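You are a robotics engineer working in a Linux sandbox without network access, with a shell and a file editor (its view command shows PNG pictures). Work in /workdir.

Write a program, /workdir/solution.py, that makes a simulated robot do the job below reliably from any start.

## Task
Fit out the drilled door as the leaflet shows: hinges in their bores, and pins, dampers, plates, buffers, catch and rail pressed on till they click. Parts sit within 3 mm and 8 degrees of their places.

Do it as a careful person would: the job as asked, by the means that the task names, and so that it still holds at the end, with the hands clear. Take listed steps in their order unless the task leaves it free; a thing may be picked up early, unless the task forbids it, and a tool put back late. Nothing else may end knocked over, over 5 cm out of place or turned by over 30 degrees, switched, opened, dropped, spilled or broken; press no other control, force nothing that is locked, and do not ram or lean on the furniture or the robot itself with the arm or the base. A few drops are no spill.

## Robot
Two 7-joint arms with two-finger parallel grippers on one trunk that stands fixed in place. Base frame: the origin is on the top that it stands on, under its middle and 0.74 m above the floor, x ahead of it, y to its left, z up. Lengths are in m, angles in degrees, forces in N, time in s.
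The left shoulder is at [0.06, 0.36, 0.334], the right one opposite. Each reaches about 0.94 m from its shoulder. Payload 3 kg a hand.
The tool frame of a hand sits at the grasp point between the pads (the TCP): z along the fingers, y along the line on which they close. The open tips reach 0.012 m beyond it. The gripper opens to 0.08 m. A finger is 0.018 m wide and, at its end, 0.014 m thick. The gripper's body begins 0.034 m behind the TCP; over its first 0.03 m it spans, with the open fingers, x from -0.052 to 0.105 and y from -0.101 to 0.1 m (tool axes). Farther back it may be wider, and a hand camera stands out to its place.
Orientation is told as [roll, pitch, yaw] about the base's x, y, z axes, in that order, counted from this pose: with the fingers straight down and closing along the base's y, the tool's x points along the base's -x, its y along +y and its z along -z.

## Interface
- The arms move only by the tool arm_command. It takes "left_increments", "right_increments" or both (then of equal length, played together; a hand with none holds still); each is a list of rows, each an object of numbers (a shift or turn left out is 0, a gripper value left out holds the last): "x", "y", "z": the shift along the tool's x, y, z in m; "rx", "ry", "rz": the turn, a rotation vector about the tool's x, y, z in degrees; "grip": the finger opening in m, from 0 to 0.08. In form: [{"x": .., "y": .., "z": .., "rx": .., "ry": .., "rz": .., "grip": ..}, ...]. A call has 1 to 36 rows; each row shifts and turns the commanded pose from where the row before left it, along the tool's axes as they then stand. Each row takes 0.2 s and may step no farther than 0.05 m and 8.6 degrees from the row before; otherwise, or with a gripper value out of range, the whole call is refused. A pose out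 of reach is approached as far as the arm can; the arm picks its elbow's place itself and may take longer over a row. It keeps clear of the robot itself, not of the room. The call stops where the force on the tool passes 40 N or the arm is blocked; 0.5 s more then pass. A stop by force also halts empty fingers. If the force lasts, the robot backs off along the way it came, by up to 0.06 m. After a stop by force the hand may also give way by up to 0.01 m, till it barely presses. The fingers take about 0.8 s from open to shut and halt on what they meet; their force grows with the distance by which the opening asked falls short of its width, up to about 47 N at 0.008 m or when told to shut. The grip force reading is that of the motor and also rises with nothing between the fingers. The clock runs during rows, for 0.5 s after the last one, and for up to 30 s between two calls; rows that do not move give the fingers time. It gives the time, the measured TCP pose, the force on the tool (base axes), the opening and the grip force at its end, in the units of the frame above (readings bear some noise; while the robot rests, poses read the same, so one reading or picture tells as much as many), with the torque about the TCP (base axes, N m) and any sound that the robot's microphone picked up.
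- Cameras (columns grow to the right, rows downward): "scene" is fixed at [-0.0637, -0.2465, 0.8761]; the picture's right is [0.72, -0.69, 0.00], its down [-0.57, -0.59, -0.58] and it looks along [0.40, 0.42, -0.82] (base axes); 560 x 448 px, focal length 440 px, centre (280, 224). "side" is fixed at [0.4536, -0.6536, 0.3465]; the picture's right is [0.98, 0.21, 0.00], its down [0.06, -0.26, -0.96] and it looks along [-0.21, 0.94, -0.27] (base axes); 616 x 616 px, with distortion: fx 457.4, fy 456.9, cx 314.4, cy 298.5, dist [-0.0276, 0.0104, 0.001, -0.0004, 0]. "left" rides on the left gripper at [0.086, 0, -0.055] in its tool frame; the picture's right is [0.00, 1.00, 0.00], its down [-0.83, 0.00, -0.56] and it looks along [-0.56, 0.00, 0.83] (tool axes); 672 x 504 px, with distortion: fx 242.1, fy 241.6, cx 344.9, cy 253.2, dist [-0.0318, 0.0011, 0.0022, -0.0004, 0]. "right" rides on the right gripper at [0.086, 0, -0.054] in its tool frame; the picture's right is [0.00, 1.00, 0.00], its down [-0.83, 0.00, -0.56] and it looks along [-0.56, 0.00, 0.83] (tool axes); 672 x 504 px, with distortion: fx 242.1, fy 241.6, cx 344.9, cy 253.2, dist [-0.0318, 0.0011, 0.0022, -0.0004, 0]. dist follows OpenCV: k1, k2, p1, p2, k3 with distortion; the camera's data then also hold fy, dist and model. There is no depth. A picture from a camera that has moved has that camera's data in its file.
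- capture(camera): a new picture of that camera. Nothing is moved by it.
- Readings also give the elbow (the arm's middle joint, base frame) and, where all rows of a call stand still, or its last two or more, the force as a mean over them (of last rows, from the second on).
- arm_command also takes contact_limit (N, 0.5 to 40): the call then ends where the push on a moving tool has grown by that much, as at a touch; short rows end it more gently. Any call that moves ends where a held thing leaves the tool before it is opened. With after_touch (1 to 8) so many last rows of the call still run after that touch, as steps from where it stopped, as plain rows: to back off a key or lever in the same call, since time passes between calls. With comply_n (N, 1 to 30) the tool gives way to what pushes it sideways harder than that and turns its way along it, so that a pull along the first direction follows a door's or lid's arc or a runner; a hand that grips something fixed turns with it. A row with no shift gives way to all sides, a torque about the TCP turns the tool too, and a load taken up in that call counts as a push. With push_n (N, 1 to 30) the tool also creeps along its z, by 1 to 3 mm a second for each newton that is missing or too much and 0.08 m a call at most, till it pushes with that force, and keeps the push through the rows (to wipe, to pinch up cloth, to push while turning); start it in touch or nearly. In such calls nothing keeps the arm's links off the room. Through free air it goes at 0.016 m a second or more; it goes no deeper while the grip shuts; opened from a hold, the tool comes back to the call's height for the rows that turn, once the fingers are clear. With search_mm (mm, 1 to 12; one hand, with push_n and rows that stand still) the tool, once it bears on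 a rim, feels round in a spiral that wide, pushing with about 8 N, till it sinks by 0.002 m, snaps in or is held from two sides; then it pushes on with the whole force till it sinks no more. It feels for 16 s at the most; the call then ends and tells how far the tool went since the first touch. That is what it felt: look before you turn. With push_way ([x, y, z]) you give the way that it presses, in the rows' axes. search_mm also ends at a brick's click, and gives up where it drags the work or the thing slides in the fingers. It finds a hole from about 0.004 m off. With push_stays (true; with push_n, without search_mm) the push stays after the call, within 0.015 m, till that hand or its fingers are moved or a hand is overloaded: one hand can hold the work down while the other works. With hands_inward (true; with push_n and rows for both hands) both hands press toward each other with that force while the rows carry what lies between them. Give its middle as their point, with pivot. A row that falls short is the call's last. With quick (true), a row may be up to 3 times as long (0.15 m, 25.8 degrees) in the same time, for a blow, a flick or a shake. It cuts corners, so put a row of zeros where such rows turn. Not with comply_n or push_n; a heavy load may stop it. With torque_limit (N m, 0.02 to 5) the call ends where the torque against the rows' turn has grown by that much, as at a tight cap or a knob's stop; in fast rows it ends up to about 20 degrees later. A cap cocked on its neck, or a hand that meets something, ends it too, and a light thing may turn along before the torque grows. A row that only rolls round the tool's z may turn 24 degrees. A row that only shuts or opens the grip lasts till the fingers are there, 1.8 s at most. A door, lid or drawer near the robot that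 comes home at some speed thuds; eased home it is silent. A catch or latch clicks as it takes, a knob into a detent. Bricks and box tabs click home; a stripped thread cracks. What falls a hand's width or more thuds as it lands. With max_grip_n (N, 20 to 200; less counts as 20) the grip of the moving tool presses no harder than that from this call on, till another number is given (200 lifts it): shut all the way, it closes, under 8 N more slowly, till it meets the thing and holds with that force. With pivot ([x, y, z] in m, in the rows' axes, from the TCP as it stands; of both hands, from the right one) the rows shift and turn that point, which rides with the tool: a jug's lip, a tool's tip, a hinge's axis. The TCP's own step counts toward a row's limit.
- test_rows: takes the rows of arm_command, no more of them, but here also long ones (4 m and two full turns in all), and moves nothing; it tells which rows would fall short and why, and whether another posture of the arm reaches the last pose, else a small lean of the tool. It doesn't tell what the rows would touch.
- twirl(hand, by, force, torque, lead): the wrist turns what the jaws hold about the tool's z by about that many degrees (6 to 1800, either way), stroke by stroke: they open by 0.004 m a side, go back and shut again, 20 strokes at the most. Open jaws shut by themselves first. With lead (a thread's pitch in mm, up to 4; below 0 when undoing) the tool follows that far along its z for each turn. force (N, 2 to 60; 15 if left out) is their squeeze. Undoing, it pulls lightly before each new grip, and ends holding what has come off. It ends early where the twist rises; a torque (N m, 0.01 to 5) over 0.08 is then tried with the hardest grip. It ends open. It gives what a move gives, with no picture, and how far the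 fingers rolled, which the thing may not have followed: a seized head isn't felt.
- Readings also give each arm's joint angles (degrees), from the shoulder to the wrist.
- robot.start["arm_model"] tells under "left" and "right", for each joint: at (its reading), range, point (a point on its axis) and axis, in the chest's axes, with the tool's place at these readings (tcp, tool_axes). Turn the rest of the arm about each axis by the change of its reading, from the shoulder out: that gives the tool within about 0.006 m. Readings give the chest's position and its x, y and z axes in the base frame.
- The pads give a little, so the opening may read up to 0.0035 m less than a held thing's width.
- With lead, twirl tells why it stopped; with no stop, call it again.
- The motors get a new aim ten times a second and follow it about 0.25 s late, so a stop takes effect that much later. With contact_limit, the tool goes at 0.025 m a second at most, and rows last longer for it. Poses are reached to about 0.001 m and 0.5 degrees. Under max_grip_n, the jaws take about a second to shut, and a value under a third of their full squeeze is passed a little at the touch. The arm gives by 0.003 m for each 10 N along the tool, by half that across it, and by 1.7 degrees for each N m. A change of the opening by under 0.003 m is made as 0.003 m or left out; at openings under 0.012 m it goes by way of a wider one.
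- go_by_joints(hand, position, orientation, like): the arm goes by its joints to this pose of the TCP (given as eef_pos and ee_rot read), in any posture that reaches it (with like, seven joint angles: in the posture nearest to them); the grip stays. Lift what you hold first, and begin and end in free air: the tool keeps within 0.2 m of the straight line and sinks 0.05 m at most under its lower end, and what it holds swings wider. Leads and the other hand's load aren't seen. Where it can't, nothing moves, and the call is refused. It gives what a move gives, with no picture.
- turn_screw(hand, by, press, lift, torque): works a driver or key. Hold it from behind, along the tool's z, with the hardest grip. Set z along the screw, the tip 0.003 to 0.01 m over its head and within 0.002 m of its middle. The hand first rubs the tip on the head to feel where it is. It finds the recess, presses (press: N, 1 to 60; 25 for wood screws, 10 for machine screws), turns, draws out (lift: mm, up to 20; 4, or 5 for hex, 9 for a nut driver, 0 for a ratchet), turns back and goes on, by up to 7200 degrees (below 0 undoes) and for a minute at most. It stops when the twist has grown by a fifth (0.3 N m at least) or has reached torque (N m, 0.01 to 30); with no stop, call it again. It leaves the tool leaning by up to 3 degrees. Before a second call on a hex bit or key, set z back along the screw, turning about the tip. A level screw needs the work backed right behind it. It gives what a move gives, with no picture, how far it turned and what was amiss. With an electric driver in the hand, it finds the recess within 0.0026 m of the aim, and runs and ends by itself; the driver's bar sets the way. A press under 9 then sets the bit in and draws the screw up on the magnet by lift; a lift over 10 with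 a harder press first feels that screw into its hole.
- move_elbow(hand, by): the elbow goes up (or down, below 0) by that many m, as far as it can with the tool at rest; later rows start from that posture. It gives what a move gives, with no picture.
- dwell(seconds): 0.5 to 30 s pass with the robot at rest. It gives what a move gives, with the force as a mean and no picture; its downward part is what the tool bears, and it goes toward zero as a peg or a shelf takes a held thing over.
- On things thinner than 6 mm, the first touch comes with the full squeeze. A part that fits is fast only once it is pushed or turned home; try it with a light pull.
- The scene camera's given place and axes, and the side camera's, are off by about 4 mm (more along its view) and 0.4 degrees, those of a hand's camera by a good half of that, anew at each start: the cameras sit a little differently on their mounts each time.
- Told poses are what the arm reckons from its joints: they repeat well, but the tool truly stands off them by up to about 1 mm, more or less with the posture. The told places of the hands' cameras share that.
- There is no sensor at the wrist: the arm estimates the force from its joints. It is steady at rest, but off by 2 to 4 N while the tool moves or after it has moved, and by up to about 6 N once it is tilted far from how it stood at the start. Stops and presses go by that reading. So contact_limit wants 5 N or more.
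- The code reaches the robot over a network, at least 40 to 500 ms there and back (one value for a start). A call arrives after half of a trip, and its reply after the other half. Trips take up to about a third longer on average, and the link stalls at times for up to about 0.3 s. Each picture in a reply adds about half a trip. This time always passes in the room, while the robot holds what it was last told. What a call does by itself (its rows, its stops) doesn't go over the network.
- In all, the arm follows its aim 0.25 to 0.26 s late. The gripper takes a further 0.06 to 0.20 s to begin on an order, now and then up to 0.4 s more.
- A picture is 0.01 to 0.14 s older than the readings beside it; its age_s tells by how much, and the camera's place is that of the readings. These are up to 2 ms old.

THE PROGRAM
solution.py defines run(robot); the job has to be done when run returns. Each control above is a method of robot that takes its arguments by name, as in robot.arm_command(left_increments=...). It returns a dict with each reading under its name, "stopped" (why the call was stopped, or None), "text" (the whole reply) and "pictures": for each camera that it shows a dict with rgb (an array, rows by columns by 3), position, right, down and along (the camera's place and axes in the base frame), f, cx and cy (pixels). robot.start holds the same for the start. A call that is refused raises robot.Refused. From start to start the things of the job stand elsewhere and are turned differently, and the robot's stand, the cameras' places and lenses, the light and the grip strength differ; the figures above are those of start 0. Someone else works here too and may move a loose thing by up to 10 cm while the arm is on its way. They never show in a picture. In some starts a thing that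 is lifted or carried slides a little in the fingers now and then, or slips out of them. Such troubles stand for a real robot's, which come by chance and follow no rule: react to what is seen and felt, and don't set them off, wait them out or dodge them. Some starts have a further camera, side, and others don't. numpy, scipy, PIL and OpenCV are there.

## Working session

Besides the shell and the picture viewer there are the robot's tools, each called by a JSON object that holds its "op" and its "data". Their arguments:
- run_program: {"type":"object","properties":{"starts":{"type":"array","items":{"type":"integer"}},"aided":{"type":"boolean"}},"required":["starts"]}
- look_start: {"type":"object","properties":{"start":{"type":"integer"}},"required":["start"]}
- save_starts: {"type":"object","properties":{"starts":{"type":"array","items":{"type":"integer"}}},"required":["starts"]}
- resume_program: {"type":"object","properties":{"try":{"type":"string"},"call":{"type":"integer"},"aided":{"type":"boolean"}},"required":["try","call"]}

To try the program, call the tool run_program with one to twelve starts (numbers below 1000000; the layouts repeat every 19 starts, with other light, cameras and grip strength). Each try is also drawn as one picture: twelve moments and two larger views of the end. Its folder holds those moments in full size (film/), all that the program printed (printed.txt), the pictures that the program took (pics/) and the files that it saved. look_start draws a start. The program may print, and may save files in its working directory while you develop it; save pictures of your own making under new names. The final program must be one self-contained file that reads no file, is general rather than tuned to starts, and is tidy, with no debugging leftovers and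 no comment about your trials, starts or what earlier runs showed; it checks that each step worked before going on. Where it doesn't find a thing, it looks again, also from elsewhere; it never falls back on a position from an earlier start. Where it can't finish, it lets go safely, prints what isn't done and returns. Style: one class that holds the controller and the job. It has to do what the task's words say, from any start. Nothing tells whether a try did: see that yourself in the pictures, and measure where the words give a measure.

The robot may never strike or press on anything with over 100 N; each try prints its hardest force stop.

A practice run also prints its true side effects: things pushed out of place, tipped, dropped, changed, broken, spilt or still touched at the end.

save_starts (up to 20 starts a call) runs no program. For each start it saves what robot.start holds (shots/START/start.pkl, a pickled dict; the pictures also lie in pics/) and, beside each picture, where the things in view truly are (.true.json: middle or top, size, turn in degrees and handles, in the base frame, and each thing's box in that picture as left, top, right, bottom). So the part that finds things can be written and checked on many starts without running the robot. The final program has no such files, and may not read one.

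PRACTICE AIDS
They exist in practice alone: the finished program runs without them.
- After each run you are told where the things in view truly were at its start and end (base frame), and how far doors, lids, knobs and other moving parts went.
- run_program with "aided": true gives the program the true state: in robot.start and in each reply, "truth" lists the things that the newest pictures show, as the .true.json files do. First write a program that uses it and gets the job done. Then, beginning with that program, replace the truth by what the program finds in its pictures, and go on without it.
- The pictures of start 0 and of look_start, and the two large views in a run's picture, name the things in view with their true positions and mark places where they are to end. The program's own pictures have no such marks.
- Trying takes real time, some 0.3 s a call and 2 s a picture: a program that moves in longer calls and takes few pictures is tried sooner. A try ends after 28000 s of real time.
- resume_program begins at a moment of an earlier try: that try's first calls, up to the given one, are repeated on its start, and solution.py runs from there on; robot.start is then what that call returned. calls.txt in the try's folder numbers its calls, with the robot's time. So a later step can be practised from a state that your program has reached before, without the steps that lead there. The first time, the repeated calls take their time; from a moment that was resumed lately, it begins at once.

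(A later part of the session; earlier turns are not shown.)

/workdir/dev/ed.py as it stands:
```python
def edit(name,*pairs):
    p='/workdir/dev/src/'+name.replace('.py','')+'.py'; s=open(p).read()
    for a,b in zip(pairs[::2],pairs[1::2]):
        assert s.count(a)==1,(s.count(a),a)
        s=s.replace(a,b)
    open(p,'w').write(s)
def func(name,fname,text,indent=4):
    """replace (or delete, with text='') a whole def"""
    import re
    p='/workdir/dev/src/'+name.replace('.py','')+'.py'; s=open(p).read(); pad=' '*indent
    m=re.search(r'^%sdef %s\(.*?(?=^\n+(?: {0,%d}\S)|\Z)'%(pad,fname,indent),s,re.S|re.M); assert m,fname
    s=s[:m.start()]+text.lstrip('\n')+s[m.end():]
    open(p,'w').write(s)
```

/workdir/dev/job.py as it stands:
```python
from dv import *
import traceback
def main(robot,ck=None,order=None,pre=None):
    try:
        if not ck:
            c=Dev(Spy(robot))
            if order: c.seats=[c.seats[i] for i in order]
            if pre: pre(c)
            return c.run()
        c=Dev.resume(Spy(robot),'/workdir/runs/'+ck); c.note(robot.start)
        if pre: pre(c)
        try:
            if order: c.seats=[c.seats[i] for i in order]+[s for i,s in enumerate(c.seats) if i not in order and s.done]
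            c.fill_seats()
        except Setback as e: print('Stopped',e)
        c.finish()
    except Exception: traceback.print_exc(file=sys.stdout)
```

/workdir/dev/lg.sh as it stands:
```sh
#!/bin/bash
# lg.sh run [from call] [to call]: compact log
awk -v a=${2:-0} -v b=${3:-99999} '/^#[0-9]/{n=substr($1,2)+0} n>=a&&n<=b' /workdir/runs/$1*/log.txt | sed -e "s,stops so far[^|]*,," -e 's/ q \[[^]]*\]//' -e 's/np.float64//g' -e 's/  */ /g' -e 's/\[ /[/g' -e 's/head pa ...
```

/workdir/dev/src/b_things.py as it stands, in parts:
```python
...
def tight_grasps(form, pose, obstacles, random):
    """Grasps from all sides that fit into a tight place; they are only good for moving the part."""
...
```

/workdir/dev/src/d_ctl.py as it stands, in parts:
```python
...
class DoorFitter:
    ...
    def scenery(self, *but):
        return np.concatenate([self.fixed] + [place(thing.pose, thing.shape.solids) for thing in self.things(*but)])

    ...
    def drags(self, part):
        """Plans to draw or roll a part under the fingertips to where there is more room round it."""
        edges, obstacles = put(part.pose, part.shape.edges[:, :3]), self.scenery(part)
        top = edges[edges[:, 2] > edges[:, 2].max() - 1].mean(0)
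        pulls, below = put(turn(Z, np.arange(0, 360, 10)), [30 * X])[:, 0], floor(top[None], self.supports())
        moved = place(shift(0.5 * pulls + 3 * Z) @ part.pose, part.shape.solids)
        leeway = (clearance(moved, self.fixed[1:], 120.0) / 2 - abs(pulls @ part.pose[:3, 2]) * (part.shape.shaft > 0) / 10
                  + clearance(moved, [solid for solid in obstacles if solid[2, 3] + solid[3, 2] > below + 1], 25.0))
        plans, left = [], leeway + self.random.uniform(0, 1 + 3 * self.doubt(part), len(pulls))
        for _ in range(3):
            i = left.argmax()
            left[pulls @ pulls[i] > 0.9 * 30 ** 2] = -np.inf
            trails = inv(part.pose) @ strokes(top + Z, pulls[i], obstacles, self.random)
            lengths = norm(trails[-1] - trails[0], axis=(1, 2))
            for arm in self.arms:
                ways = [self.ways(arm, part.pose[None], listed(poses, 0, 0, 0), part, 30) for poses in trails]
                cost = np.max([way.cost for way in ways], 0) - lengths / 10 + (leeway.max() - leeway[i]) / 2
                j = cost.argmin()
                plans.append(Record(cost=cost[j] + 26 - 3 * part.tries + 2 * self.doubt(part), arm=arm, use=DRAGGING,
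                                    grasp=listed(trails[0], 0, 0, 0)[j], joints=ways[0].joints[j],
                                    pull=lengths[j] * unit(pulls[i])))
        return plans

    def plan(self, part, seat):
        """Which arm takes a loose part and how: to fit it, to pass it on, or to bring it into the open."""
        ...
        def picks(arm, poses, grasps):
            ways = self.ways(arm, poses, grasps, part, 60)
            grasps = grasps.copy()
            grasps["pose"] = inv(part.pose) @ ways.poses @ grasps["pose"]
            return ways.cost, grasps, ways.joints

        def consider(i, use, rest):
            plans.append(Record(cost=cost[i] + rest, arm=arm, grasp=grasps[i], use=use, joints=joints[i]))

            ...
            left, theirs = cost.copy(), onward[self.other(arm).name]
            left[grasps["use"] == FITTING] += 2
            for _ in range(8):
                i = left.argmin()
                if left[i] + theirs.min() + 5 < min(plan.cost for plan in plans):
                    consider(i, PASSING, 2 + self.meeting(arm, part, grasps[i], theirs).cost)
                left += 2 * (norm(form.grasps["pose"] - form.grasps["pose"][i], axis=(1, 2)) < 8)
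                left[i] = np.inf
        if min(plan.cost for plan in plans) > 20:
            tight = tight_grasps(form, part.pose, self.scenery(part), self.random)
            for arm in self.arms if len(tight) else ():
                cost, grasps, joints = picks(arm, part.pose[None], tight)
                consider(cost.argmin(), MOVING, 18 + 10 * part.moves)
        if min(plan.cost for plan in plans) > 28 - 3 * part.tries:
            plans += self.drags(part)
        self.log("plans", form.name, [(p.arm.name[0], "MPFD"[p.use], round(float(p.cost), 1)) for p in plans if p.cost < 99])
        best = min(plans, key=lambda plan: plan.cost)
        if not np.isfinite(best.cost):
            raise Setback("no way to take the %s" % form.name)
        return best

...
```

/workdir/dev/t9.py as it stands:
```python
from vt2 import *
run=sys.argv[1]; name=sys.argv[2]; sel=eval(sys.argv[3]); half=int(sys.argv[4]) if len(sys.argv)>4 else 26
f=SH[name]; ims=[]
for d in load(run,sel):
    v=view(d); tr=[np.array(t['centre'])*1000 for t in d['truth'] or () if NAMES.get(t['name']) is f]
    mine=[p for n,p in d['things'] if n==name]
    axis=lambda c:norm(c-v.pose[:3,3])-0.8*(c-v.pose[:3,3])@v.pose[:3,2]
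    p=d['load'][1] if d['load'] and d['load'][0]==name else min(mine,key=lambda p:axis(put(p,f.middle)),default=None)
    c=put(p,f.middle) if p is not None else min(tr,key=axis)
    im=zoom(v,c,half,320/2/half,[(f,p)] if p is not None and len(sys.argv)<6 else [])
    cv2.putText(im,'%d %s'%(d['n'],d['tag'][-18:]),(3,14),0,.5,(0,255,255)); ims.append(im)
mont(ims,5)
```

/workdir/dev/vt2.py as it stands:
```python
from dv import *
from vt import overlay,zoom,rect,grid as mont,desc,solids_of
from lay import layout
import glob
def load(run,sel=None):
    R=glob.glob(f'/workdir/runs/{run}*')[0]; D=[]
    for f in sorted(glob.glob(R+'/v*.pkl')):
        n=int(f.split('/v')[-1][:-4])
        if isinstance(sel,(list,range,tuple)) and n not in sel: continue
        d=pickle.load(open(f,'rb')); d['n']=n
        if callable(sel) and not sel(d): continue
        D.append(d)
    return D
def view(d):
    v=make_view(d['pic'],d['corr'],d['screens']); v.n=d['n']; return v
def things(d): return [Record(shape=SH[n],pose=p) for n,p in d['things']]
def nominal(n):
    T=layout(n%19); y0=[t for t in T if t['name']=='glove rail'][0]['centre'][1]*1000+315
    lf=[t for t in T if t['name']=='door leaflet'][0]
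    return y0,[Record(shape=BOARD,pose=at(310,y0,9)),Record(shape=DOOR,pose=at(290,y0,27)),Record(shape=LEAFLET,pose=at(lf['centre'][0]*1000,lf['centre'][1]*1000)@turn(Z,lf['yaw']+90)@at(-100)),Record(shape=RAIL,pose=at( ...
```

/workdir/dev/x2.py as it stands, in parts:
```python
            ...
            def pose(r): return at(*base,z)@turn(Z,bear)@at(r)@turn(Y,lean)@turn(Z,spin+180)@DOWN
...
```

```bash
cd /workdir/dev; cat > e5.py <<'E'
from ed import *
edit('d_ctl','''        if min(plan.cost for plan in plans) > 20:
            tight = tight_grasps(form, part.pose, self.scenery(part), self.random)
            for arm in self.arms if len(tight) else ():
                cost, grasps, joints = picks(arm, part.pose[None], tight)
                consider(cost.argmin(), MOVING, 18 + 10 * part.moves)
        if min(plan.cost for plan in plans) > 28 - 3 * part.tries:
''','''        for good_enough in 20, 27, 34:
            if min(plan.cost for plan in plans) > good_enough:
                tight = tight_grasps(form, part.pose, self.scenery(part), self.random)
                for arm in self.arms:
                    cost, grasps, joints = picks(arm, part.pose[None], tight)
                    consider(cost.argmin(), MOVING, 18 + 10 * part.moves)
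        if min(plan.cost for plan in plans) > 35 - 4 * part.tries:
''','cost[j] + 26 - 3 * part.tries','cost[j] + 34 - 4 * part.tries')
E
python3 e5.py; for a in "24 668 680" "26 543 555" "27 636 646" "29 532 542" "32 812 826"; do set -- $a; echo "== $1"; ./lg.sh 020_start$1 $2 $3 | grep -v "refit\|TRUTH" | cut -c1-150; done
```

```text
== 24
#669 t1304 L [-1. -1.5 20.9] x2 -> [230.7 439.8 47. ] [-0.3 -15.5 -178.6] F [-1. -0.2 -0.8] gap 28.5 
#670 t1305 L [0.1 -0.4 0.3] x1 -> [230.6 440.9 46.5] [-0.3 -15. -178.7] F [-0.8 -0.3 -0.4] gap 28.5 
#671 t1306 L [0. 0.7 -0.2] x1 -> [230.4 439.9 46.4] [0.2 -15.1 -179.3] F [-0.9 0.1 -0.3] gap 28.5 
#672 t1309 L [0.2 -0.3 13.7] x7 {cl: 6} -> [227.1 440.1 33.3] [-0.1 -15.4 -178.7] F [-0.3 -0.4 0. ] gap 28.5 
 reached [0. 0.1 -0.2] [-0. -0.3 -0.1]
#673 t1310 L [0 0 0] x1 [0.0] -> [227.1 440.2 33.3] [-0.2 -15.4 -178.7] F [-0.3 -0.5 0.2] gap 21.4 
#674 t1312 L [-9. -0.1 -32.8] x7 -> [226.9 439.3 67. ] [-0.2 -15.4 -178.7] F [-1. 0.2 -0.3] gap 21.4 
 CHECKPOINT 674
#675 t1314 L [11.9 -10.6 -52.6] x3 -> [249.7 449.3 116.2] [-3.2 -6.9 176.1] F [-0.2 0.5 -0.2] gap 21.4 
#- go_by_joints REFUSED it found no way there; nothing moved {'hand': 'left', 'position': [0.415, 0.472, 0.166], 'orientation': [-31.198, 2.339, 103.4
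#- go_by_joints REFUSED it found no way there; nothing moved {'hand': 'left', 'position': [0.447, 0.398, 0.146], 'orientation': [-30.631, -2.073, 76.9
#- go_by_joints REFUSED it found no way there; nothing moved {'hand': 'left', 'position': [0.391, 0.483, 0.142], 'orientation': [-21.679, -7.334, 95.5
 SETBACK no free way for the left arm
 CHECKPOINT 675
#676 t1318 L [39.9 -37.5 -53.5] x4 -> [298.7 473.1 170.1] [-11.1 -0.9 161.3] F [-1.1 -0.1 -0.3] gap 21.4 
#677 t1320 L J err [0.1 -0. -0.3] dq 3 -> [411.2 431.6 129.6] [-20.5 -6.1 87.1] F [-0.4 1.4 -0.2] gap 21.4 
#678 t1323 L J err [0.2 0.1 -0.4] dq 3 -> [460.9 298.8 150.1] [-17.5 -16.9 10.3] F [-0.9 1.8 0. ] gap 21.4 
#679 t1325 L J err [-0.7 -0.4 -0.1] dq 1 -> [387.1 165.8 210.5] [-9.4 -18.1 -66.8] F [-0.5 0.8 -1.2] gap 21.4 
#680 t1327 L J err [0. -0.5 0. ] dq 0 -> [379.4 91. 122.4] [0.2 -15.3 -179.3] F [0.3 -0.1 0. ] gap 21.4 
 view 138 fill_seats/insert/hold_over/sight_load
 load plate 1 [142.1 140.3 30.1] [-0.4 -0. -1.4] 0 [-1.4 0.4 -1.2] [-0.3 1.4 0.1]
== 26
#543 t994 L [-0.3 18.1 49. ] x4 -> [247.7 493.5 54.7] [0. -0.4 137.5] F [1.5 -0.9 1. ] gap 28.2 
 view 109 fill_seats/fetch/take/approach
#545 t995 L [-0.1 0.5 20.8] x2 -> [247.1 492.8 33.8] [0. -0.4 137.5] F [0.1 -0.6 0.5] gap 28.2 
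#546 t996 L [-0.2 -0.4 -0.1] x1 -> [246.8 493.2 33.9] [0. 0.1 137.5] F [1.1 0. 0.2] gap 28.2 
#547 t998 L [0.2 -0.3 14. ] x8 {cl: 6} -> [247.5 493.2 19.6] [0. 0.1 137.5] F [0.9 -0.9 1.5] gap 28.2 
 reached [0.3 -0.2 0.3] [-0. 0.3 -0.1]
#548 t1000 L [0 0 0] x1 [0.0] -> [247.6 493.2 19.7] [0. 0.1 137.5] F [1. -0.5 1.6] gap 21.6 
#549 t1003 L [0.1 0. -56. ] x12 -> [247.1 493. 75.6] [0.1 0.1 137.5] F [1. -0.3 0.2] gap 21.6 
 CHECKPOINT 549
#550 t1004 L [0.6 -12.9 -35.7] x2 -> [256.5 502.1 111.6] [0.1 0.2 137.5] F [0.1 -1. 0.8] gap 21.6 
#- go_by_joints REFUSED it found no way there; nothing moved {'hand': 'left', 'position': [0.446, 0.392, 0.153], 'orientation': [-1.967, 30.316, -169.
#- go_by_joints REFUSED it found no way there; nothing moved {'hand': 'left', 'position': [0.433, 0.487, 0.165], 'orientation': [-34.484, 9.76, 131.30
#- go_by_joints REFUSED it found no way there; nothing moved {'hand': 'left', 'position': [0.473, 0.403, 0.154], 'orientation': [-24.18, 11.837, 131.6
 SETBACK no free way for the left arm
 CHECKPOINT 550
#551 t1007 L [37.8 2.5 -49.2] x4 -> [279.9 480.6 166.5] [1.7 19.4 144. ] F [2.1 -0.4 -0.6] gap 21.6 
#552 t1009 L J err [-0. 0. -0.] dq 5 -> [482.8 371.9 181.2] [-16.3 25. 145.6] F [1.7 -1.3 1.4] gap 21.6 
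#553 t1011 L J err [0.1 -0.5 -0.5] dq 3 -> [515. 183.9 185.4] [-18. 21.7 154.4] F [0.6 -2. 0.2] gap 21.6 
#554 t1014 L J err [0.7 0.9 -0. ] dq 6 -> [329. 11.2 156.9] [-13. -0.1 160. ] F [1.2 -1.5 0.4] gap 21.6 
#555 t1016 L J err [-0.3 0.2 -0.1] dq 0 -> [386. -59.4 118. ] [0.1 0.5 -179.7] F [0.8 -0.7 0.4] gap 21.6 
 view 110 fill_seats/insert/hold_over/sight_load
 load damper 1 [102.3 76.2 54.9] [1.5 0. 1.5] 6 [-0.8 -0.5 0.2] [0.2 -0.6 0.1]
== 27
#636 t1045 L [-0.2 -0.3 13.7] x7 {cl: 6} -> [213.6 454.7 34.4] [0.7 -15. -122.8] F [-0.2 1.6 -1.4] gap 27.2 
 reached [-0.1 1. 0.3] [-0.2 0.2 -0.1]
#637 t1046 L [0 0 0] x1 [0.0] -> [213.6 454.8 34.4] [0.7 -15. -122.8] F [-0.1 1.7 -1.4] gap 19.9 
#638 t1048 L [-8.8 0.4 -32.8] x7 -> [213.7 454.4 69.2] [0.7 -15. -122.8] F [-1.4 0.1 -2.2] gap 19.8 
 CHECKPOINT 638
#639 t1049 L [12.4 25. -65.7] x5 -> [224.5 458.5 80.7] [-3.3 -20.2 -121.9] F [0.3 1.1 -1.2] gap 19.8 left hand out of reach, approached as far as the 
#640 t1050 L [0.2 -16.3 -41.2] x5 -> [224.3 458.4 80.6] [-3.2 -20.2 -121.8] F [0.5 1. -1.3] gap 19.8 left hand out of reach, approached as far as the 
#641 t1052 L [39.3 14.9 -50.4] x4 -> [263.5 493.1 120.7] [10.5 -4.4 -126.8] F [1.4 0.5 -0.6] gap 19.8 
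#642 t1054 L J err [-0.3 -0.1 0.3] dq 19 -> [432.3 443.7 151.8] [20.4 12. -118.3] F [-0.1 2.4 -1.7] gap 19.8 
#- go_by_joints REFUSED it found no way there; nothing moved {'hand': 'left', 'position': [0.525, 0.37, 0.197], 'orientation': [25.811, 14.759, -107.2
 SETBACK no free way for the left arm
 CHECKPOINT 642
#643 t1055 L [2.1 2.9 -57.4] x3 -> [412.8 444.4 205.1] [20.4 11.9 -118.3] F [1.9 1.9 -0.9] gap 19.8 
#644 t1057 L J err [0.3 -0.2 -0. ] dq 4 -> [493.8 327. 224.8] [33.6 8. -110.7] F [-0.4 4. -2. ] gap 19.8 
#645 t1059 L J err [-0.3 0.6 -0. ] dq 2 -> [521. 272.8 222.7] [32.1 3.4 -101.5] F [0.1 3.1 -0.7] gap 19.8 
#646 t1061 L J err [-0.2 -0.3 -0.1] dq 2 -> [483.5 241.3 178.9] [18. -3.4 -95.2] F [-0.9 1.4 0.2] gap 19.8 
== 29
#532 t876 L [0.6 -0.6 21.5] x2 -> [205.3 424.7 43.9] [0. -15.4 -148.9] F [1.7 0.7 -2.5] gap 37.9 
#533 t877 L [0.6 0.5 0. ] x1 -> [207.3 424.9 44. ] [-0.2 -15. -148.8] F [2.8 0.6 -2.8] gap 37.9 
#534 t877 L [-1.1 -0.3 0.6] x1 -> [205.6 423.7 44.1] [-0.2 -15. -148.8] F [2.2 1.4 -4.2] gap 37.9 
#535 t880 L [0.9 -0.5 14.1] x8 {cl: 6} -> [202.4 422.9 28.9] [0.2 -15.6 -149. ] F [1.1 0.7 -1.9] gap 37.9 
 reached [0. -0.5 1.4] [-0.2 -0.4 0. ]
#536 t881 L [0 0 0] x1 [0.0] -> [202.6 423.1 29.4] [0.2 -15.5 -149. ] F [0.3 0.7 -2.1] gap 30.4 
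#537 t884 L [-15. 0.2 -54. ] x12 -> [202.4 424. 85.5] [0.2 -15.5 -148.9] F [1.7 0.1 -3.7] gap 30.4 
 CHECKPOINT 537
#538 t885 L [9.6 27.2 -30.1] x4 -> [227.6 407.1 113.9] [9.3 -8.4 -168.4] F [1.8 2.3 -2.8] gap 30.4 
#- go_by_joints REFUSED it found no way there; nothing moved {'hand': 'left', 'position': [0.469, 0.338, 0.239], 'orientation': [-17.611, 38.615, 161.
#- go_by_joints REFUSED it found no way there; nothing moved {'hand': 'left', 'position': [0.447, 0.406, 0.207], 'orientation': [-10.021, 37.329, 177.
#- go_by_joints REFUSED it found no way there; nothing moved {'hand': 'left', 'position': [0.42, 0.377, 0.15], 'orientation': [-0.38, 25.077, -176.301
 SETBACK no free way for the left arm
 CHECKPOINT 538
#539 t887 L [38.2 33.6 -49.2] x4 -> [270.6 390.9 168.3] [13. 11. -169.8] F [0.7 1.7 -2.2] gap 30.4 
#540 t890 L J err [0.3 0.3 -0.5] dq 1 -> [420.3 299. 183. ] [-5. 28.3 159.6] F [0.9 2. 0.8] gap 30.4 
#- go_by_joints REFUSED it found no way there; nothing moved {'hand': 'left', 'position': [0.484, 0.174, 0.189], 'orientation': [-23.739, 21.358, 131.
#- go_by_joints REFUSED it found no way there; nothing moved {'hand': 'left', 'position': [0.474, -0.009, 0.169], 'orientation': [-26.77, 7.416, 101.7
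#541 t892 L J err [-0.1 -0. -0.1] dq 7 -> [507.8 216.2 172.2] [-29.8 20.8 142.2] F [0.1 1.6 -0.7] gap 30.4 
#542 t894 L J err [-0.2 -0.2 0.3] dq 1 -> [455.2 103.7 157.2] [-30. -4.1 134.5] F [0.1 2.6 -0.6] gap 30.4 
== 32
#813 t1326 R [0.8 -1.2 20.5] x2 -> [148.4 -143.4 41. ] [0. 0. 15.] F [-0.4 0.1 -0.4] gap 25.2 
#814 t1327 R [0.3 0.7 -0.1] x1 -> [147.8 -142.5 41.4] [-0.1 -0.8 15. ] F [-0.6 0.4 -0.3] gap 25.2 
#815 t1329 R [0.1 -0.3 14.3] x8 {cl: 6} -> [147.6 -142.3 26.8] [0.1 -0.1 15. ] F [-0.5 -0.3 -0.1] gap 25.2 
 reached [0.2 0.6 0.3] [-0.2 0.2 0.1]
#816 t1330 R [0 0 0] x1 [0.0] -> [147.7 -142.4 26.8] [0. -0.1 15. ] F [-0.6 -0.3 -0.1] gap 16.4 
#817 t1332 R [-0.1 0. -30. ] x6 -> [147.6 -142.5 56.9] [0. -0.1 15.1] F [-1.2 -0.2 -1.4] gap 16.4 
 CHECKPOINT 817
#818 t1333 R [-4.7 17.2 -48.9] x3 -> [148.2 -124.4 105.5] [-0.3 0.2 15. ] F [-0.9 0.1 -0.5] gap 16.4 
#819 t1334 R [0. -0. -12.2] x1 -> [148.1 -124.7 117.5] [-0.3 0.1 15.1] F [-1.2 -0.1 -0.5] gap 16.4 
 SETBACK no free way for the right arm
 CHECKPOINT 819
#820 t1337 R [-10.1 14.7 -52.9] x5 -> [144.1 -109.1 172.4] [-1.9 -26.4 14.4] F [-0.4 1.1 -1.1] gap 16.4 
 SETBACK no free way for the right arm
 CHECKPOINT 820
#821 t1340 R [-82.1 29.9 -15.4] x5 -> [196.5 -61.6 226.5] [0.4 -35. 19.7] F [-2. 0.3 -1. ] gap 16.4 
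#- go_by_joints REFUSED it found no way there; nothing moved {'hand': 'right', 'position': [0.234, 0.101, 0.225], 'orientation': [37.146, -6.873, -2.0
 SETBACK no free way for the right arm
 CHECKPOINT 821
#822 t1343 R [-54.6 30.3 -24.8] x4 -> [208.8 -23.7 280. ] [2.6 -44.1 32. ] F [-2. 0.3 -1.1] gap 16.4 
#- go_by_joints REFUSED it found no way there; nothing moved {'hand': 'right', 'position': [0.225, 0.071, 0.27], 'orientation': [4.833, -39.477, 59.71
#823 t1344 R J err [-0.7 0.2 -0.2] dq 1 -> [102.5 96.1 256.5] [40.9 -35.9 36.1] F [0. 1.7 0.1] gap 16.4 
#824 t1347 R J err [-0. 0.3 -0.3] dq 0 -> [71.8 163.6 262.3] [30. -32.1 77.2] F [-1.1 0.9 -1.3] gap 16.4 
#825 t1349 R J err [0. -0.1 -0.3] dq 0 -> [101.3 172.9 165.7] [11.7 -12.5 115.4] F [0.6 1.5 0.2] gap 16.4 
#826 t1350 R J err [0.5 -0.4 -0. ] dq 1 -> [203. 196.4 116.5] [-0.2 0.3 120.2] F [1. 0. -0.6] gap 16.4 
 view 155 fill_seats/insert/hold_over/sight_load
 load catch 1 [62.9 55.1 -32.5] [-0.7 1.3 -1.5] 0 [0.8 0.1 -0.3] [-0.1 -0.3 -0. ]
```

```bash
cd /workdir/dev; for a in "23 675 682" "27 955 960" "28 855 860" "29 700 722" "30 628 638"; do set -- $a; echo "== $1"; ./lg.sh 020_start$1 $2 $3 | grep -v "refit\|TRUTH" | cut -c1-140 | sed 's/ F \[[^]]*\]//'; done
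```

```text
== 23
#675 t1298 L J err [-0.4 -0. 0.1] dq 2 -> [481.1 379.7 247.8] [20.7 2.2 -35.3] gap 21.6 
#676 t1300 L J err [0.3 -0.5 0.2] dq 1 -> [453.1 270.2 191.2] [11.7 4. -18. ] gap 21.6 
#677 t1301 L J err [-0.1 -0.1 -0.4] dq 12 -> [378.7 150.8 121.8] [-0.1 15.1 0. ] gap 21.6 
 view 150 fill_seats/insert/hold_over/sight_load
 load plate 1 [9.4 42.2 -102.6] [-3.7 -0. -2.1] -12 [-1.2 0.3 0.6] [0.4 -8.5 0.2]
#679 t1304 R [0 0 0] x1 [80.0] -> [335.6 -635.6 381.3] [0. -0.1 -45. ] gap 79.9 
 SETBACK no place to look from
 CHECKPOINT 679
#680 t1306 L J err [-0.2 -0.1 0.3] dq 1 -> [328.5 171.1 160.7] [4. 17. 14.1] gap 21.6 
#681 t1307 L J err [-0. 0. -0.5] dq 5 -> [378.8 150.9 121.7] [0. 15.2 0.4] gap 21.6 
 view 151 fill_seats/insert/hold_over/sight_load
 load plate 1 [5.6 26.6 -106.4] [2.4 0. -8.4] -12 [3.5 0.3 -6.8] [0.4 -5.8 0.1]
== 27
#955 t1553 L [7.8 0.1 -29. ] x7 -> [311. -220.2 91.4] [0.3 15. -0.1] gap 10.8 
 CHECKPOINT 955
#956 t1554 L [12.7 0.2 -47.2] x3 -> [311.3 -220. 140.4] [0.2 15. -0.1] gap 10.8 
#957 t1556 L J err [0.2 0.2 0. ] dq 1 -> [292.4 -82. 166.3] [-4.6 10.1 -45.5] gap 10.8 
#958 t1558 L J err [0.4 0.6 -0.1] dq 1 -> [265.6 94.8 140.1] [0.1 14.9 -90. ] gap 10.8 
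 SETBACK no place to look from
 CHECKPOINT 958
#959 t1559 L J err [0.4 0.1 -0. ] dq 1 -> [265.6 94.3 140.2] [0.1 14.9 -89.9] gap 10.7 
#960 t1562 R J err [0.3 1.5 0.1] dq 4 -> [594.2 -308. 374.4] [-0.3 17.2 -28.2] gap 79.5 
== 28
#855 t1541 L J err [-0.1 0.9 -0.4] dq 2 -> [251.9 226.5 174.8] [9.1 61.4 16.3] gap 12.8 
#856 t1543 L J err [-0. 0.1 0.6] dq 4 -> [244. 349.9 118. ] [0.1 45. 0.7] gap 12.8 
 view 179 fill_seats/insert/hold_over/sight_load
 load buffer 1 [46. 48. 19.7] [-1.1 -0. -1.1] -18 [5.5 -0.5 0.6] [-0.2 -16.1 -0.1]
#858 t1545 R [0 0 0] x1 [80.0] -> [335. -635.6 381. ] [0. 0.2 -44.9] gap 79.6 
 SETBACK no place to look from
 CHECKPOINT 858
#859 t1546 L J err [-0. 0. 0.5] dq 4 -> [244. 349.8 117.9] [0. 44.9 0.6] gap 12.8 
 view 180 fill_seats/insert/hold_over/sight_load
 load buffer 1 [44.2 40.2 15.3] [0. 0. 0.] 0 [1. -0.5 0.5] [-0.2 -1.7 -0.1]
== 29
#700 t1139 L J err [-0.3 -0.2 0.3] dq 1 -> [338.8 54.1 238.4] [-12.5 17. -41.9] gap 12.6 
#701 t1141 L J err [-0.4 0.2 -0.4] dq 2 -> [215.2 235.9 117.3] [0.1 44.7 -45. ] gap 12.6 
 view 136 fill_seats/insert/hold_over/sight_load
 load buffer 1 [47.2 43.5 23.2] [0.7 -0.7 1.1] 0 [1.5 -0.6 0. ] [-1. -1.6 0.1]
#703 t1143 L [-22.4 -0.3 47.6] x4 -> [202. 248.4 69. ] [-0.4 46.8 -45.4] gap 12.6 
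 view 137 fill_seats/insert/hold_over/sight_door
#705 t1144 L [-7.4 0.2 6.6] x1 -> [201.9 248.4 58.7] [-0.6 46.3 -45.5] gap 12.6 
#706 t1146 L [-11.6 0.2 10.6] x8 {cl: 8} -> [202.4 247.7 45.1] [-0.6 46.3 -45.5] gap 12.6 row 8 (left hand): TOUCH
 height 0.09 of 9.1
#707 t1148 L [0. 0. 0.] x8 {'push_n': 26, 'push_way': [-0.72, 0.01, 0.69]} -> [202.5 247.8 43.1] [-0.3 46.8 -45.3] gap 12.
 pushed -1.89 [0.2 -0.2] 1
#708 t1150 L [0 0 0] x1 [20.1] -> [202.5 247.8 43.1] [-0.4 46.9 -45.3] gap 19.5 
#709 t1151 L [0. -0. -35.] x3 -> [220.4 230.1 60.9] [-0.6 46.4 -45.5] gap 19.5 
 view 138 fill_seats/insert/sight_door
 SEATED buffer True
 CHECKPOINT 710
#711 t1153 L [39.2 -0.4 -37.3] x4 -> [220.3 230.4 115.8] [-0.5 46.3 -45.5] gap 19.5 
#712 t1154 L [0 0 0] x1 [80.0] -> [220.4 230.4 115.6] [-1.2 46.5 -45.9] gap 80.0 
 SETBACK no place to look from
 CHECKPOINT 712
 SETBACK no place to look from
 CHECKPOINT 712
 SETBACK no place to look from
 CHECKPOINT 712
#713 t1157 L J err [-0.4 0.2 0.5] dq 0 -> [385.5 372.9 223.2] [-1. 23.4 -0.5] gap 80.0 
#714 t1159 L J err [-0.2 0.1 0.3] dq 0 -> [335.2 635.6 381.6] [-0.2 0.1 44.9] gap 80.0 
#715 t1161 R [0 0 0] x1 [80.0] -> [335.3 -635.2 381.2] [0.2 0.1 -45.1] gap 80.0 
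 SETBACK no place to look from
 CHECKPOINT 715
#716 t1164 L J err [0.4 -0.4 0.2] dq 1 -> [349.2 641.5 165.9] [-8.7 32.4 67.3] gap 80.0 
 view 139 fetch/survey_table/survey
#718 t1166 L J err [-0.7 -1. 0.5] dq 1 -> [376.9 239.2 233.6] [10.9 29.4 1.2] gap 80.0 
 view 140 fetch/survey_table/survey
#720 t1169 L J err [-0.5 -0.5 0.4] dq 1 -> [204.8 23.7 171.5] [19.7 28.6 -42.6] gap 80.0 
 view 141 fetch/survey_table/survey
#722 t1172 L J err [0. 0.5 -0.3] dq 2 -> [399.5 218.6 193.5] [18.3 15.2 30.3] gap 80.0 
== 30
#628 t1253 L J err [0.3 -0.4 0.2] dq 3 -> [375.1 434.8 125. ] [-2. 32.2 -10.1] gap 19.8 
#629 t1255 L J err [0.2 -0.3 0.4] dq 4 -> [381.9 180.4 133.3] [-5.4 34.9 -70.2] gap 19.8 
#630 t1257 L J err [0.5 0.2 0.1] dq 3 -> [385.7 84.1 123.3] [0.3 29.8 -90.8] gap 19.8 
 view 127 fill_seats/insert/hold_over/sight_load
 load plate 1 [7.5 -4.1 -104.4] [-0. 0.6 2. ] 6 [0.2 0.9 -0.1] [2.1 -0.1 0.8]
#632 t1259 R [0 0 0] x1 [80.0] -> [335.6 -634.7 381.1] [0.1 0. -45.1] gap 80.0 
 SETBACK no place to look from
 CHECKPOINT 632
#633 t1261 L J err [0.4 0.2 -0. ] dq 3 -> [385.6 84.1 123.2] [0.2 29.8 -90.8] gap 19.8 
 view 128 fill_seats/insert/hold_over/sight_load
 load plate 1 [12.8 5.6 -99.2] [0. 0.6 2. ] 6 [0.2 0.9 -0.1] [2.3 -0.2 0.8]
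 SETBACK no place to look from
 CHECKPOINT 634
#635 t1263 L J err [0.5 0.2 -0. ] dq 3 -> [385.7 84.1 123.2] [0.2 29.8 -90.8] gap 19.8 
 view 129 fill_seats/insert/hold_over/sight_load
 load plate 1 [10.6 -1. -101.2] [0. 0.6 2. ] 6 [0.1 0.8 -0.1] [2.1 -0. 0.8]
 SETBACK no place to look from
 CHECKPOINT 636
#637 t1265 L J err [0.5 0.2 -0. ] dq 3 -> [385.7 84.1 123.2] [0.2 29.8 -90.8] gap 19.8 
 view 130 fill_seats/insert/hold_over/sight_load
 load plate 1 [8.6 -2.7 -103.3] [0. 0.6 2. ] 6 [0.1 0.9 -0. ] [2.1 0.1 0.6]
```

```bash
cd /workdir/dev; ./lg.sh 020_start23 655 790 | grep "view\|load\|TRUTH\|SETBACK\|plans\|height\|pushed\|SEATED\|searched\|PRESSED" | sed "s/('\([lr]\)', '\([A-Z]\)', \([0-9.]*\))/\1\2\3/g" | cut -c1-130 | sed 's/fill_seats.//'
```

```text
 view 148 fetch/inspect/examine/close_views
 TRUTH plate [319. 426. 21.] yaw 159.0 tilt 0 mine-true [-1.3 0.1 0.5] my tilt 0 yaw -201
 plans plate [lF5.3, lM18.9, rM23.5]
 view 149 fetch/take/approach
 view 150 insert/hold_over/sight_load
 load plate 1 [9.4 42.2 -102.6] [-3.7 -0. -2.1] -12 [-1.2 0.3 0.6] [0.4 -8.5 0.2]
 SETBACK no place to look from
 view 151 insert/hold_over/sight_load
 load plate 1 [5.6 26.6 -106.4] [2.4 0. -8.4] -12 [3.5 0.3 -6.8] [0.4 -5.8 0.1]
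 view 152 insert/hold_over/sight_load_across/close_views
 load plate 1 [46.9 47.8 -65.1] [-0.4 -0. -1.4] -6 [1.7 -0. -0.2] [-1.4 -3.7 0.7]
 view 153 insert/hold_over/sight_load
 load plate 1 [61.4 57.8 -50.6] [-0.4 -0. -1.4] 0 [-2.2 0.2 -1.4] [0.2 2.9 -0.3]
 TRUTH plate [386. 151. 110.] yaw -89.0 tilt 0 mine-true [-0.1 0.4 -0.6] my tilt 1 yaw -89
 view 154 insert/hold_over/sight_door
 TRUTH plate [387. 150. 112.] yaw -90.0 tilt 1 mine-true [0.3 0.5 -0.5] my tilt 1 yaw -90
 height 0.86 of 26
 pushed -0.83 [2.4 -0.3] 1
 view 155 insert/sight_door
 TRUTH plate [390. 150. 71.] yaw -90.0 tilt 2 mine-true [-2.4 0.7 -0.2] my tilt 0 yaw -90
 SEATED plate True
 view 156 fetch/inspect/examine/close_views
 view 157 fetch/inspect/examine/close_views
 view 158 fetch/inspect/examine/close_views
 TRUTH plate [251. 319. 21.] yaw -18.0 tilt 0 mine-true [-0.3 1.3 0.7] my tilt 0 yaw -19
 plans plate [lF6.5, lM19.7, rF11.0, rM22.1]
 view 159 fetch/take/approach
 view 160 insert/hold_over/sight_load
 load plate 1 [40.1 70.5 -71.9] [-0. 4.2 -2.1] -24 [0.2 -4.5 2.3] [-25. -1.1 -1.5]
 SETBACK no place to look from
 view 161 insert/hold_over/sight_load
 load plate 1 [41.8 43.2 -70.3] [-0. 4.2 -2.1] -24 [-0.3 -4.6 2.2] [-25. -0. -0.8]
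 view 162 insert/hold_over/sight_load_across/close_views
 view 163 insert/hold_over/sight_load_across/close_views
 load plate 2 [-17.7 -20. -129.7] [0. -1.1 -3.2] 0 [-0.3 -0.2 -1.6] [-0.7 0.4 0.4]
 SETBACK the plate is not seen between the fingers
 view 164 insert/hold_over/sight_load
 load plate 1 [40.6 78.3 -71.4] [-0. 3.2 -5.3] -24 [0.4 -5.5 -0.5] [-25.4 -1.3 -1.5]
 view 165 insert/hold_over/sight_load_across/close_views
 view 166 insert/hold_over/sight_load_across/close_views
 load plate 2 [-11.3 -18.2 -123.2] [0. -4.2 0. ] 18 [-1.5 -0.9 -3.3] [-1.2 0.8 -0.5]
 SETBACK the plate is not seen between the fingers
 view 167 insert/hold_over/sight_load
 load plate 1 [40.3 62.6 -71.7] [-0. 1.1 -1.1] -24 [0.7 -7.1 3. ] [-23.9 -1.2 0.4]
 TRUTH plate [388. -60. 109.] yaw -89.0 tilt 1 mine-true [0.7 0.9 1.8] my tilt 0 yaw -90
 view 168 insert/hold_over/sight_door
 TRUTH plate [388. -60. 109.] yaw -89.0 tilt 1 mine-true [0.5 0.5 1.9] my tilt 0 yaw -90
 height 3.22 of 26
 pushed 1.82 [1.2 -0.2] 1
 view 169 insert/sight_door
 TRUTH plate [390. -60. 71.] yaw -90.0 tilt 1 mine-true [-1.7 0.1 -0.6] my tilt 0 yaw -90
 SEATED plate True
 view 170 fetch/inspect/examine/close_views
 view 171 fetch/inspect/examine/close_views
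 view 172 fetch/inspect/examine/close_views
 TRUTH buffer [380. -298. 16.] yaw 150.0 tilt 90 mine-true [0.3 1.3 1.8] my tilt 90 yaw -210
 plans buffer [lM21.7, rM21.2]
 view 173 fetch/take/approach
 view 174 fetch/inspect/examine/close_views
```

```bash
cd /workdir/dev; python3 t9.py 020_start23 plate "[150,151,152,153,154,160,162,163,165,166]" 45
```

```text
(no output)
```

View /workdir/pics/a.png

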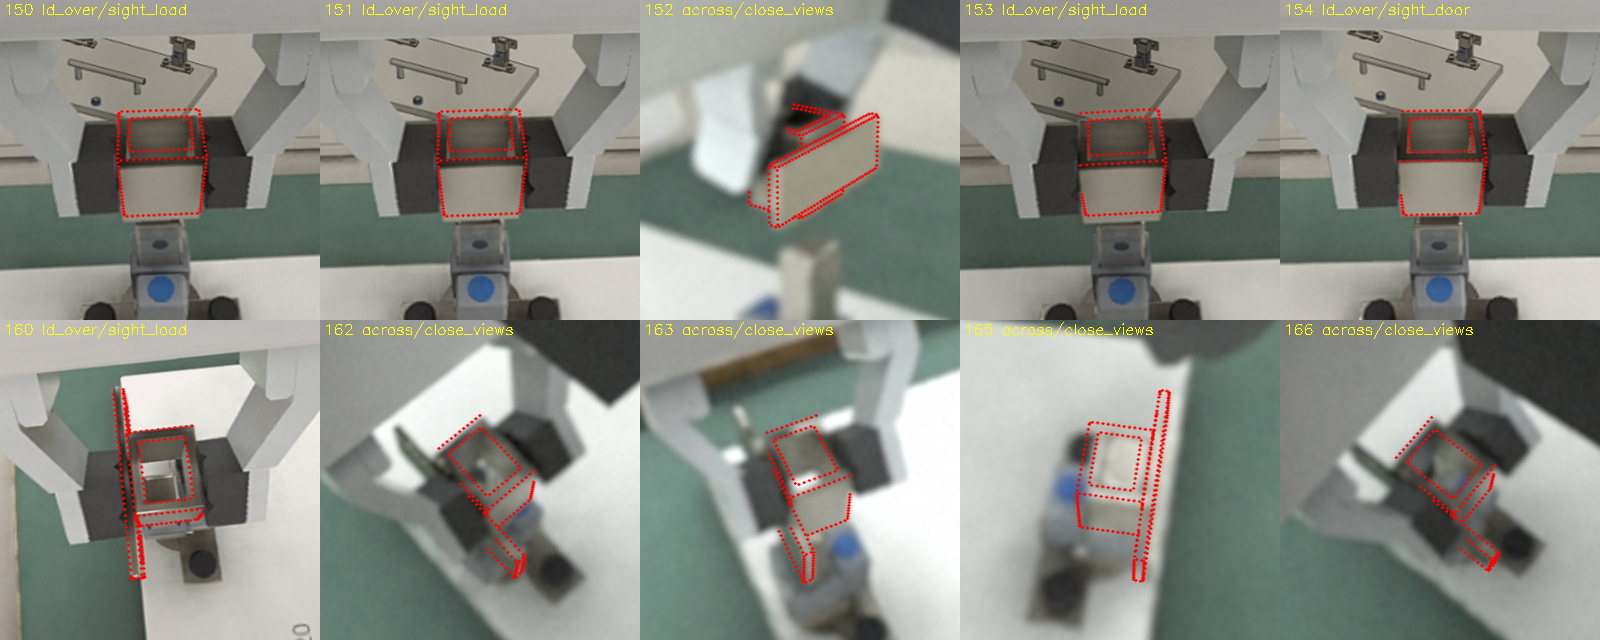

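```bash
cd /workdir; ls; ls dev; wc -l dev/src/*; cat dev/launcher.py; cat solution.py | head -30
```

```text
dev
pics
runs
shots
solution.py
start0
__pycache__
base.py
build.py
c2left.npy
cal0.py
closeup.py
col2.py
collect.py
crop.py
d2.py
devkit.py
dims.py
dm2.py
dv.py
e1.py
e2.py
e3.py
e4.py
e5.py
ed.py
ev.sh
ex.py
fake.py
g1.py
g2.py
g3.py
g4.py
g5.py
g6.py
gv.py
he.py
ht.py
ht2.py
ht3.py
ht4.py
ih.py
job.py
kin.py
launcher.py
lay.py
leafrect.py
lf.py
lg.sh
log.txt
mont.py
mv.py
nudge_b.txt
nudge_d.txt
pf.py
pk.py
pr.sh
pt.py
rf.py
rf2.py
rf3.py
rf4.py
rf5.py
rf6.py
rf7.py
rt.py
rt2.py
s1.py
s2.py
sl.py
sol_019.py
src
src_014
src_017
src_020
src_v1
st.py
t1.py
t10.py
t11.py
t12.py
t13.py
t14.py
t15.py
t16.py
t17.py
t2.py
t3.py
t4.py
t5.py
t6.py
t7.py
t8.py
t9.py
tb.py
vis0.py
vt.py
vt2.py
x1.py
x2.py
      0 dev/src/__pycache__
    224 dev/src/a_geo.py
    212 dev/src/b_things.py
    301 dev/src/c_vis.py
    981 dev/src/d_ctl.py
   1718 total
import sys; sys.path.insert(0,'/workdir/dev')
from job import main
def run(robot): main(robot)
import sys; sys.path.insert(0,'/workdir/dev')
from job import main
def run(robot): main(robot,ck='020_start22/ck0135.pkl',order=[2])wc: dev/src/__pycache__: Is a directory
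```

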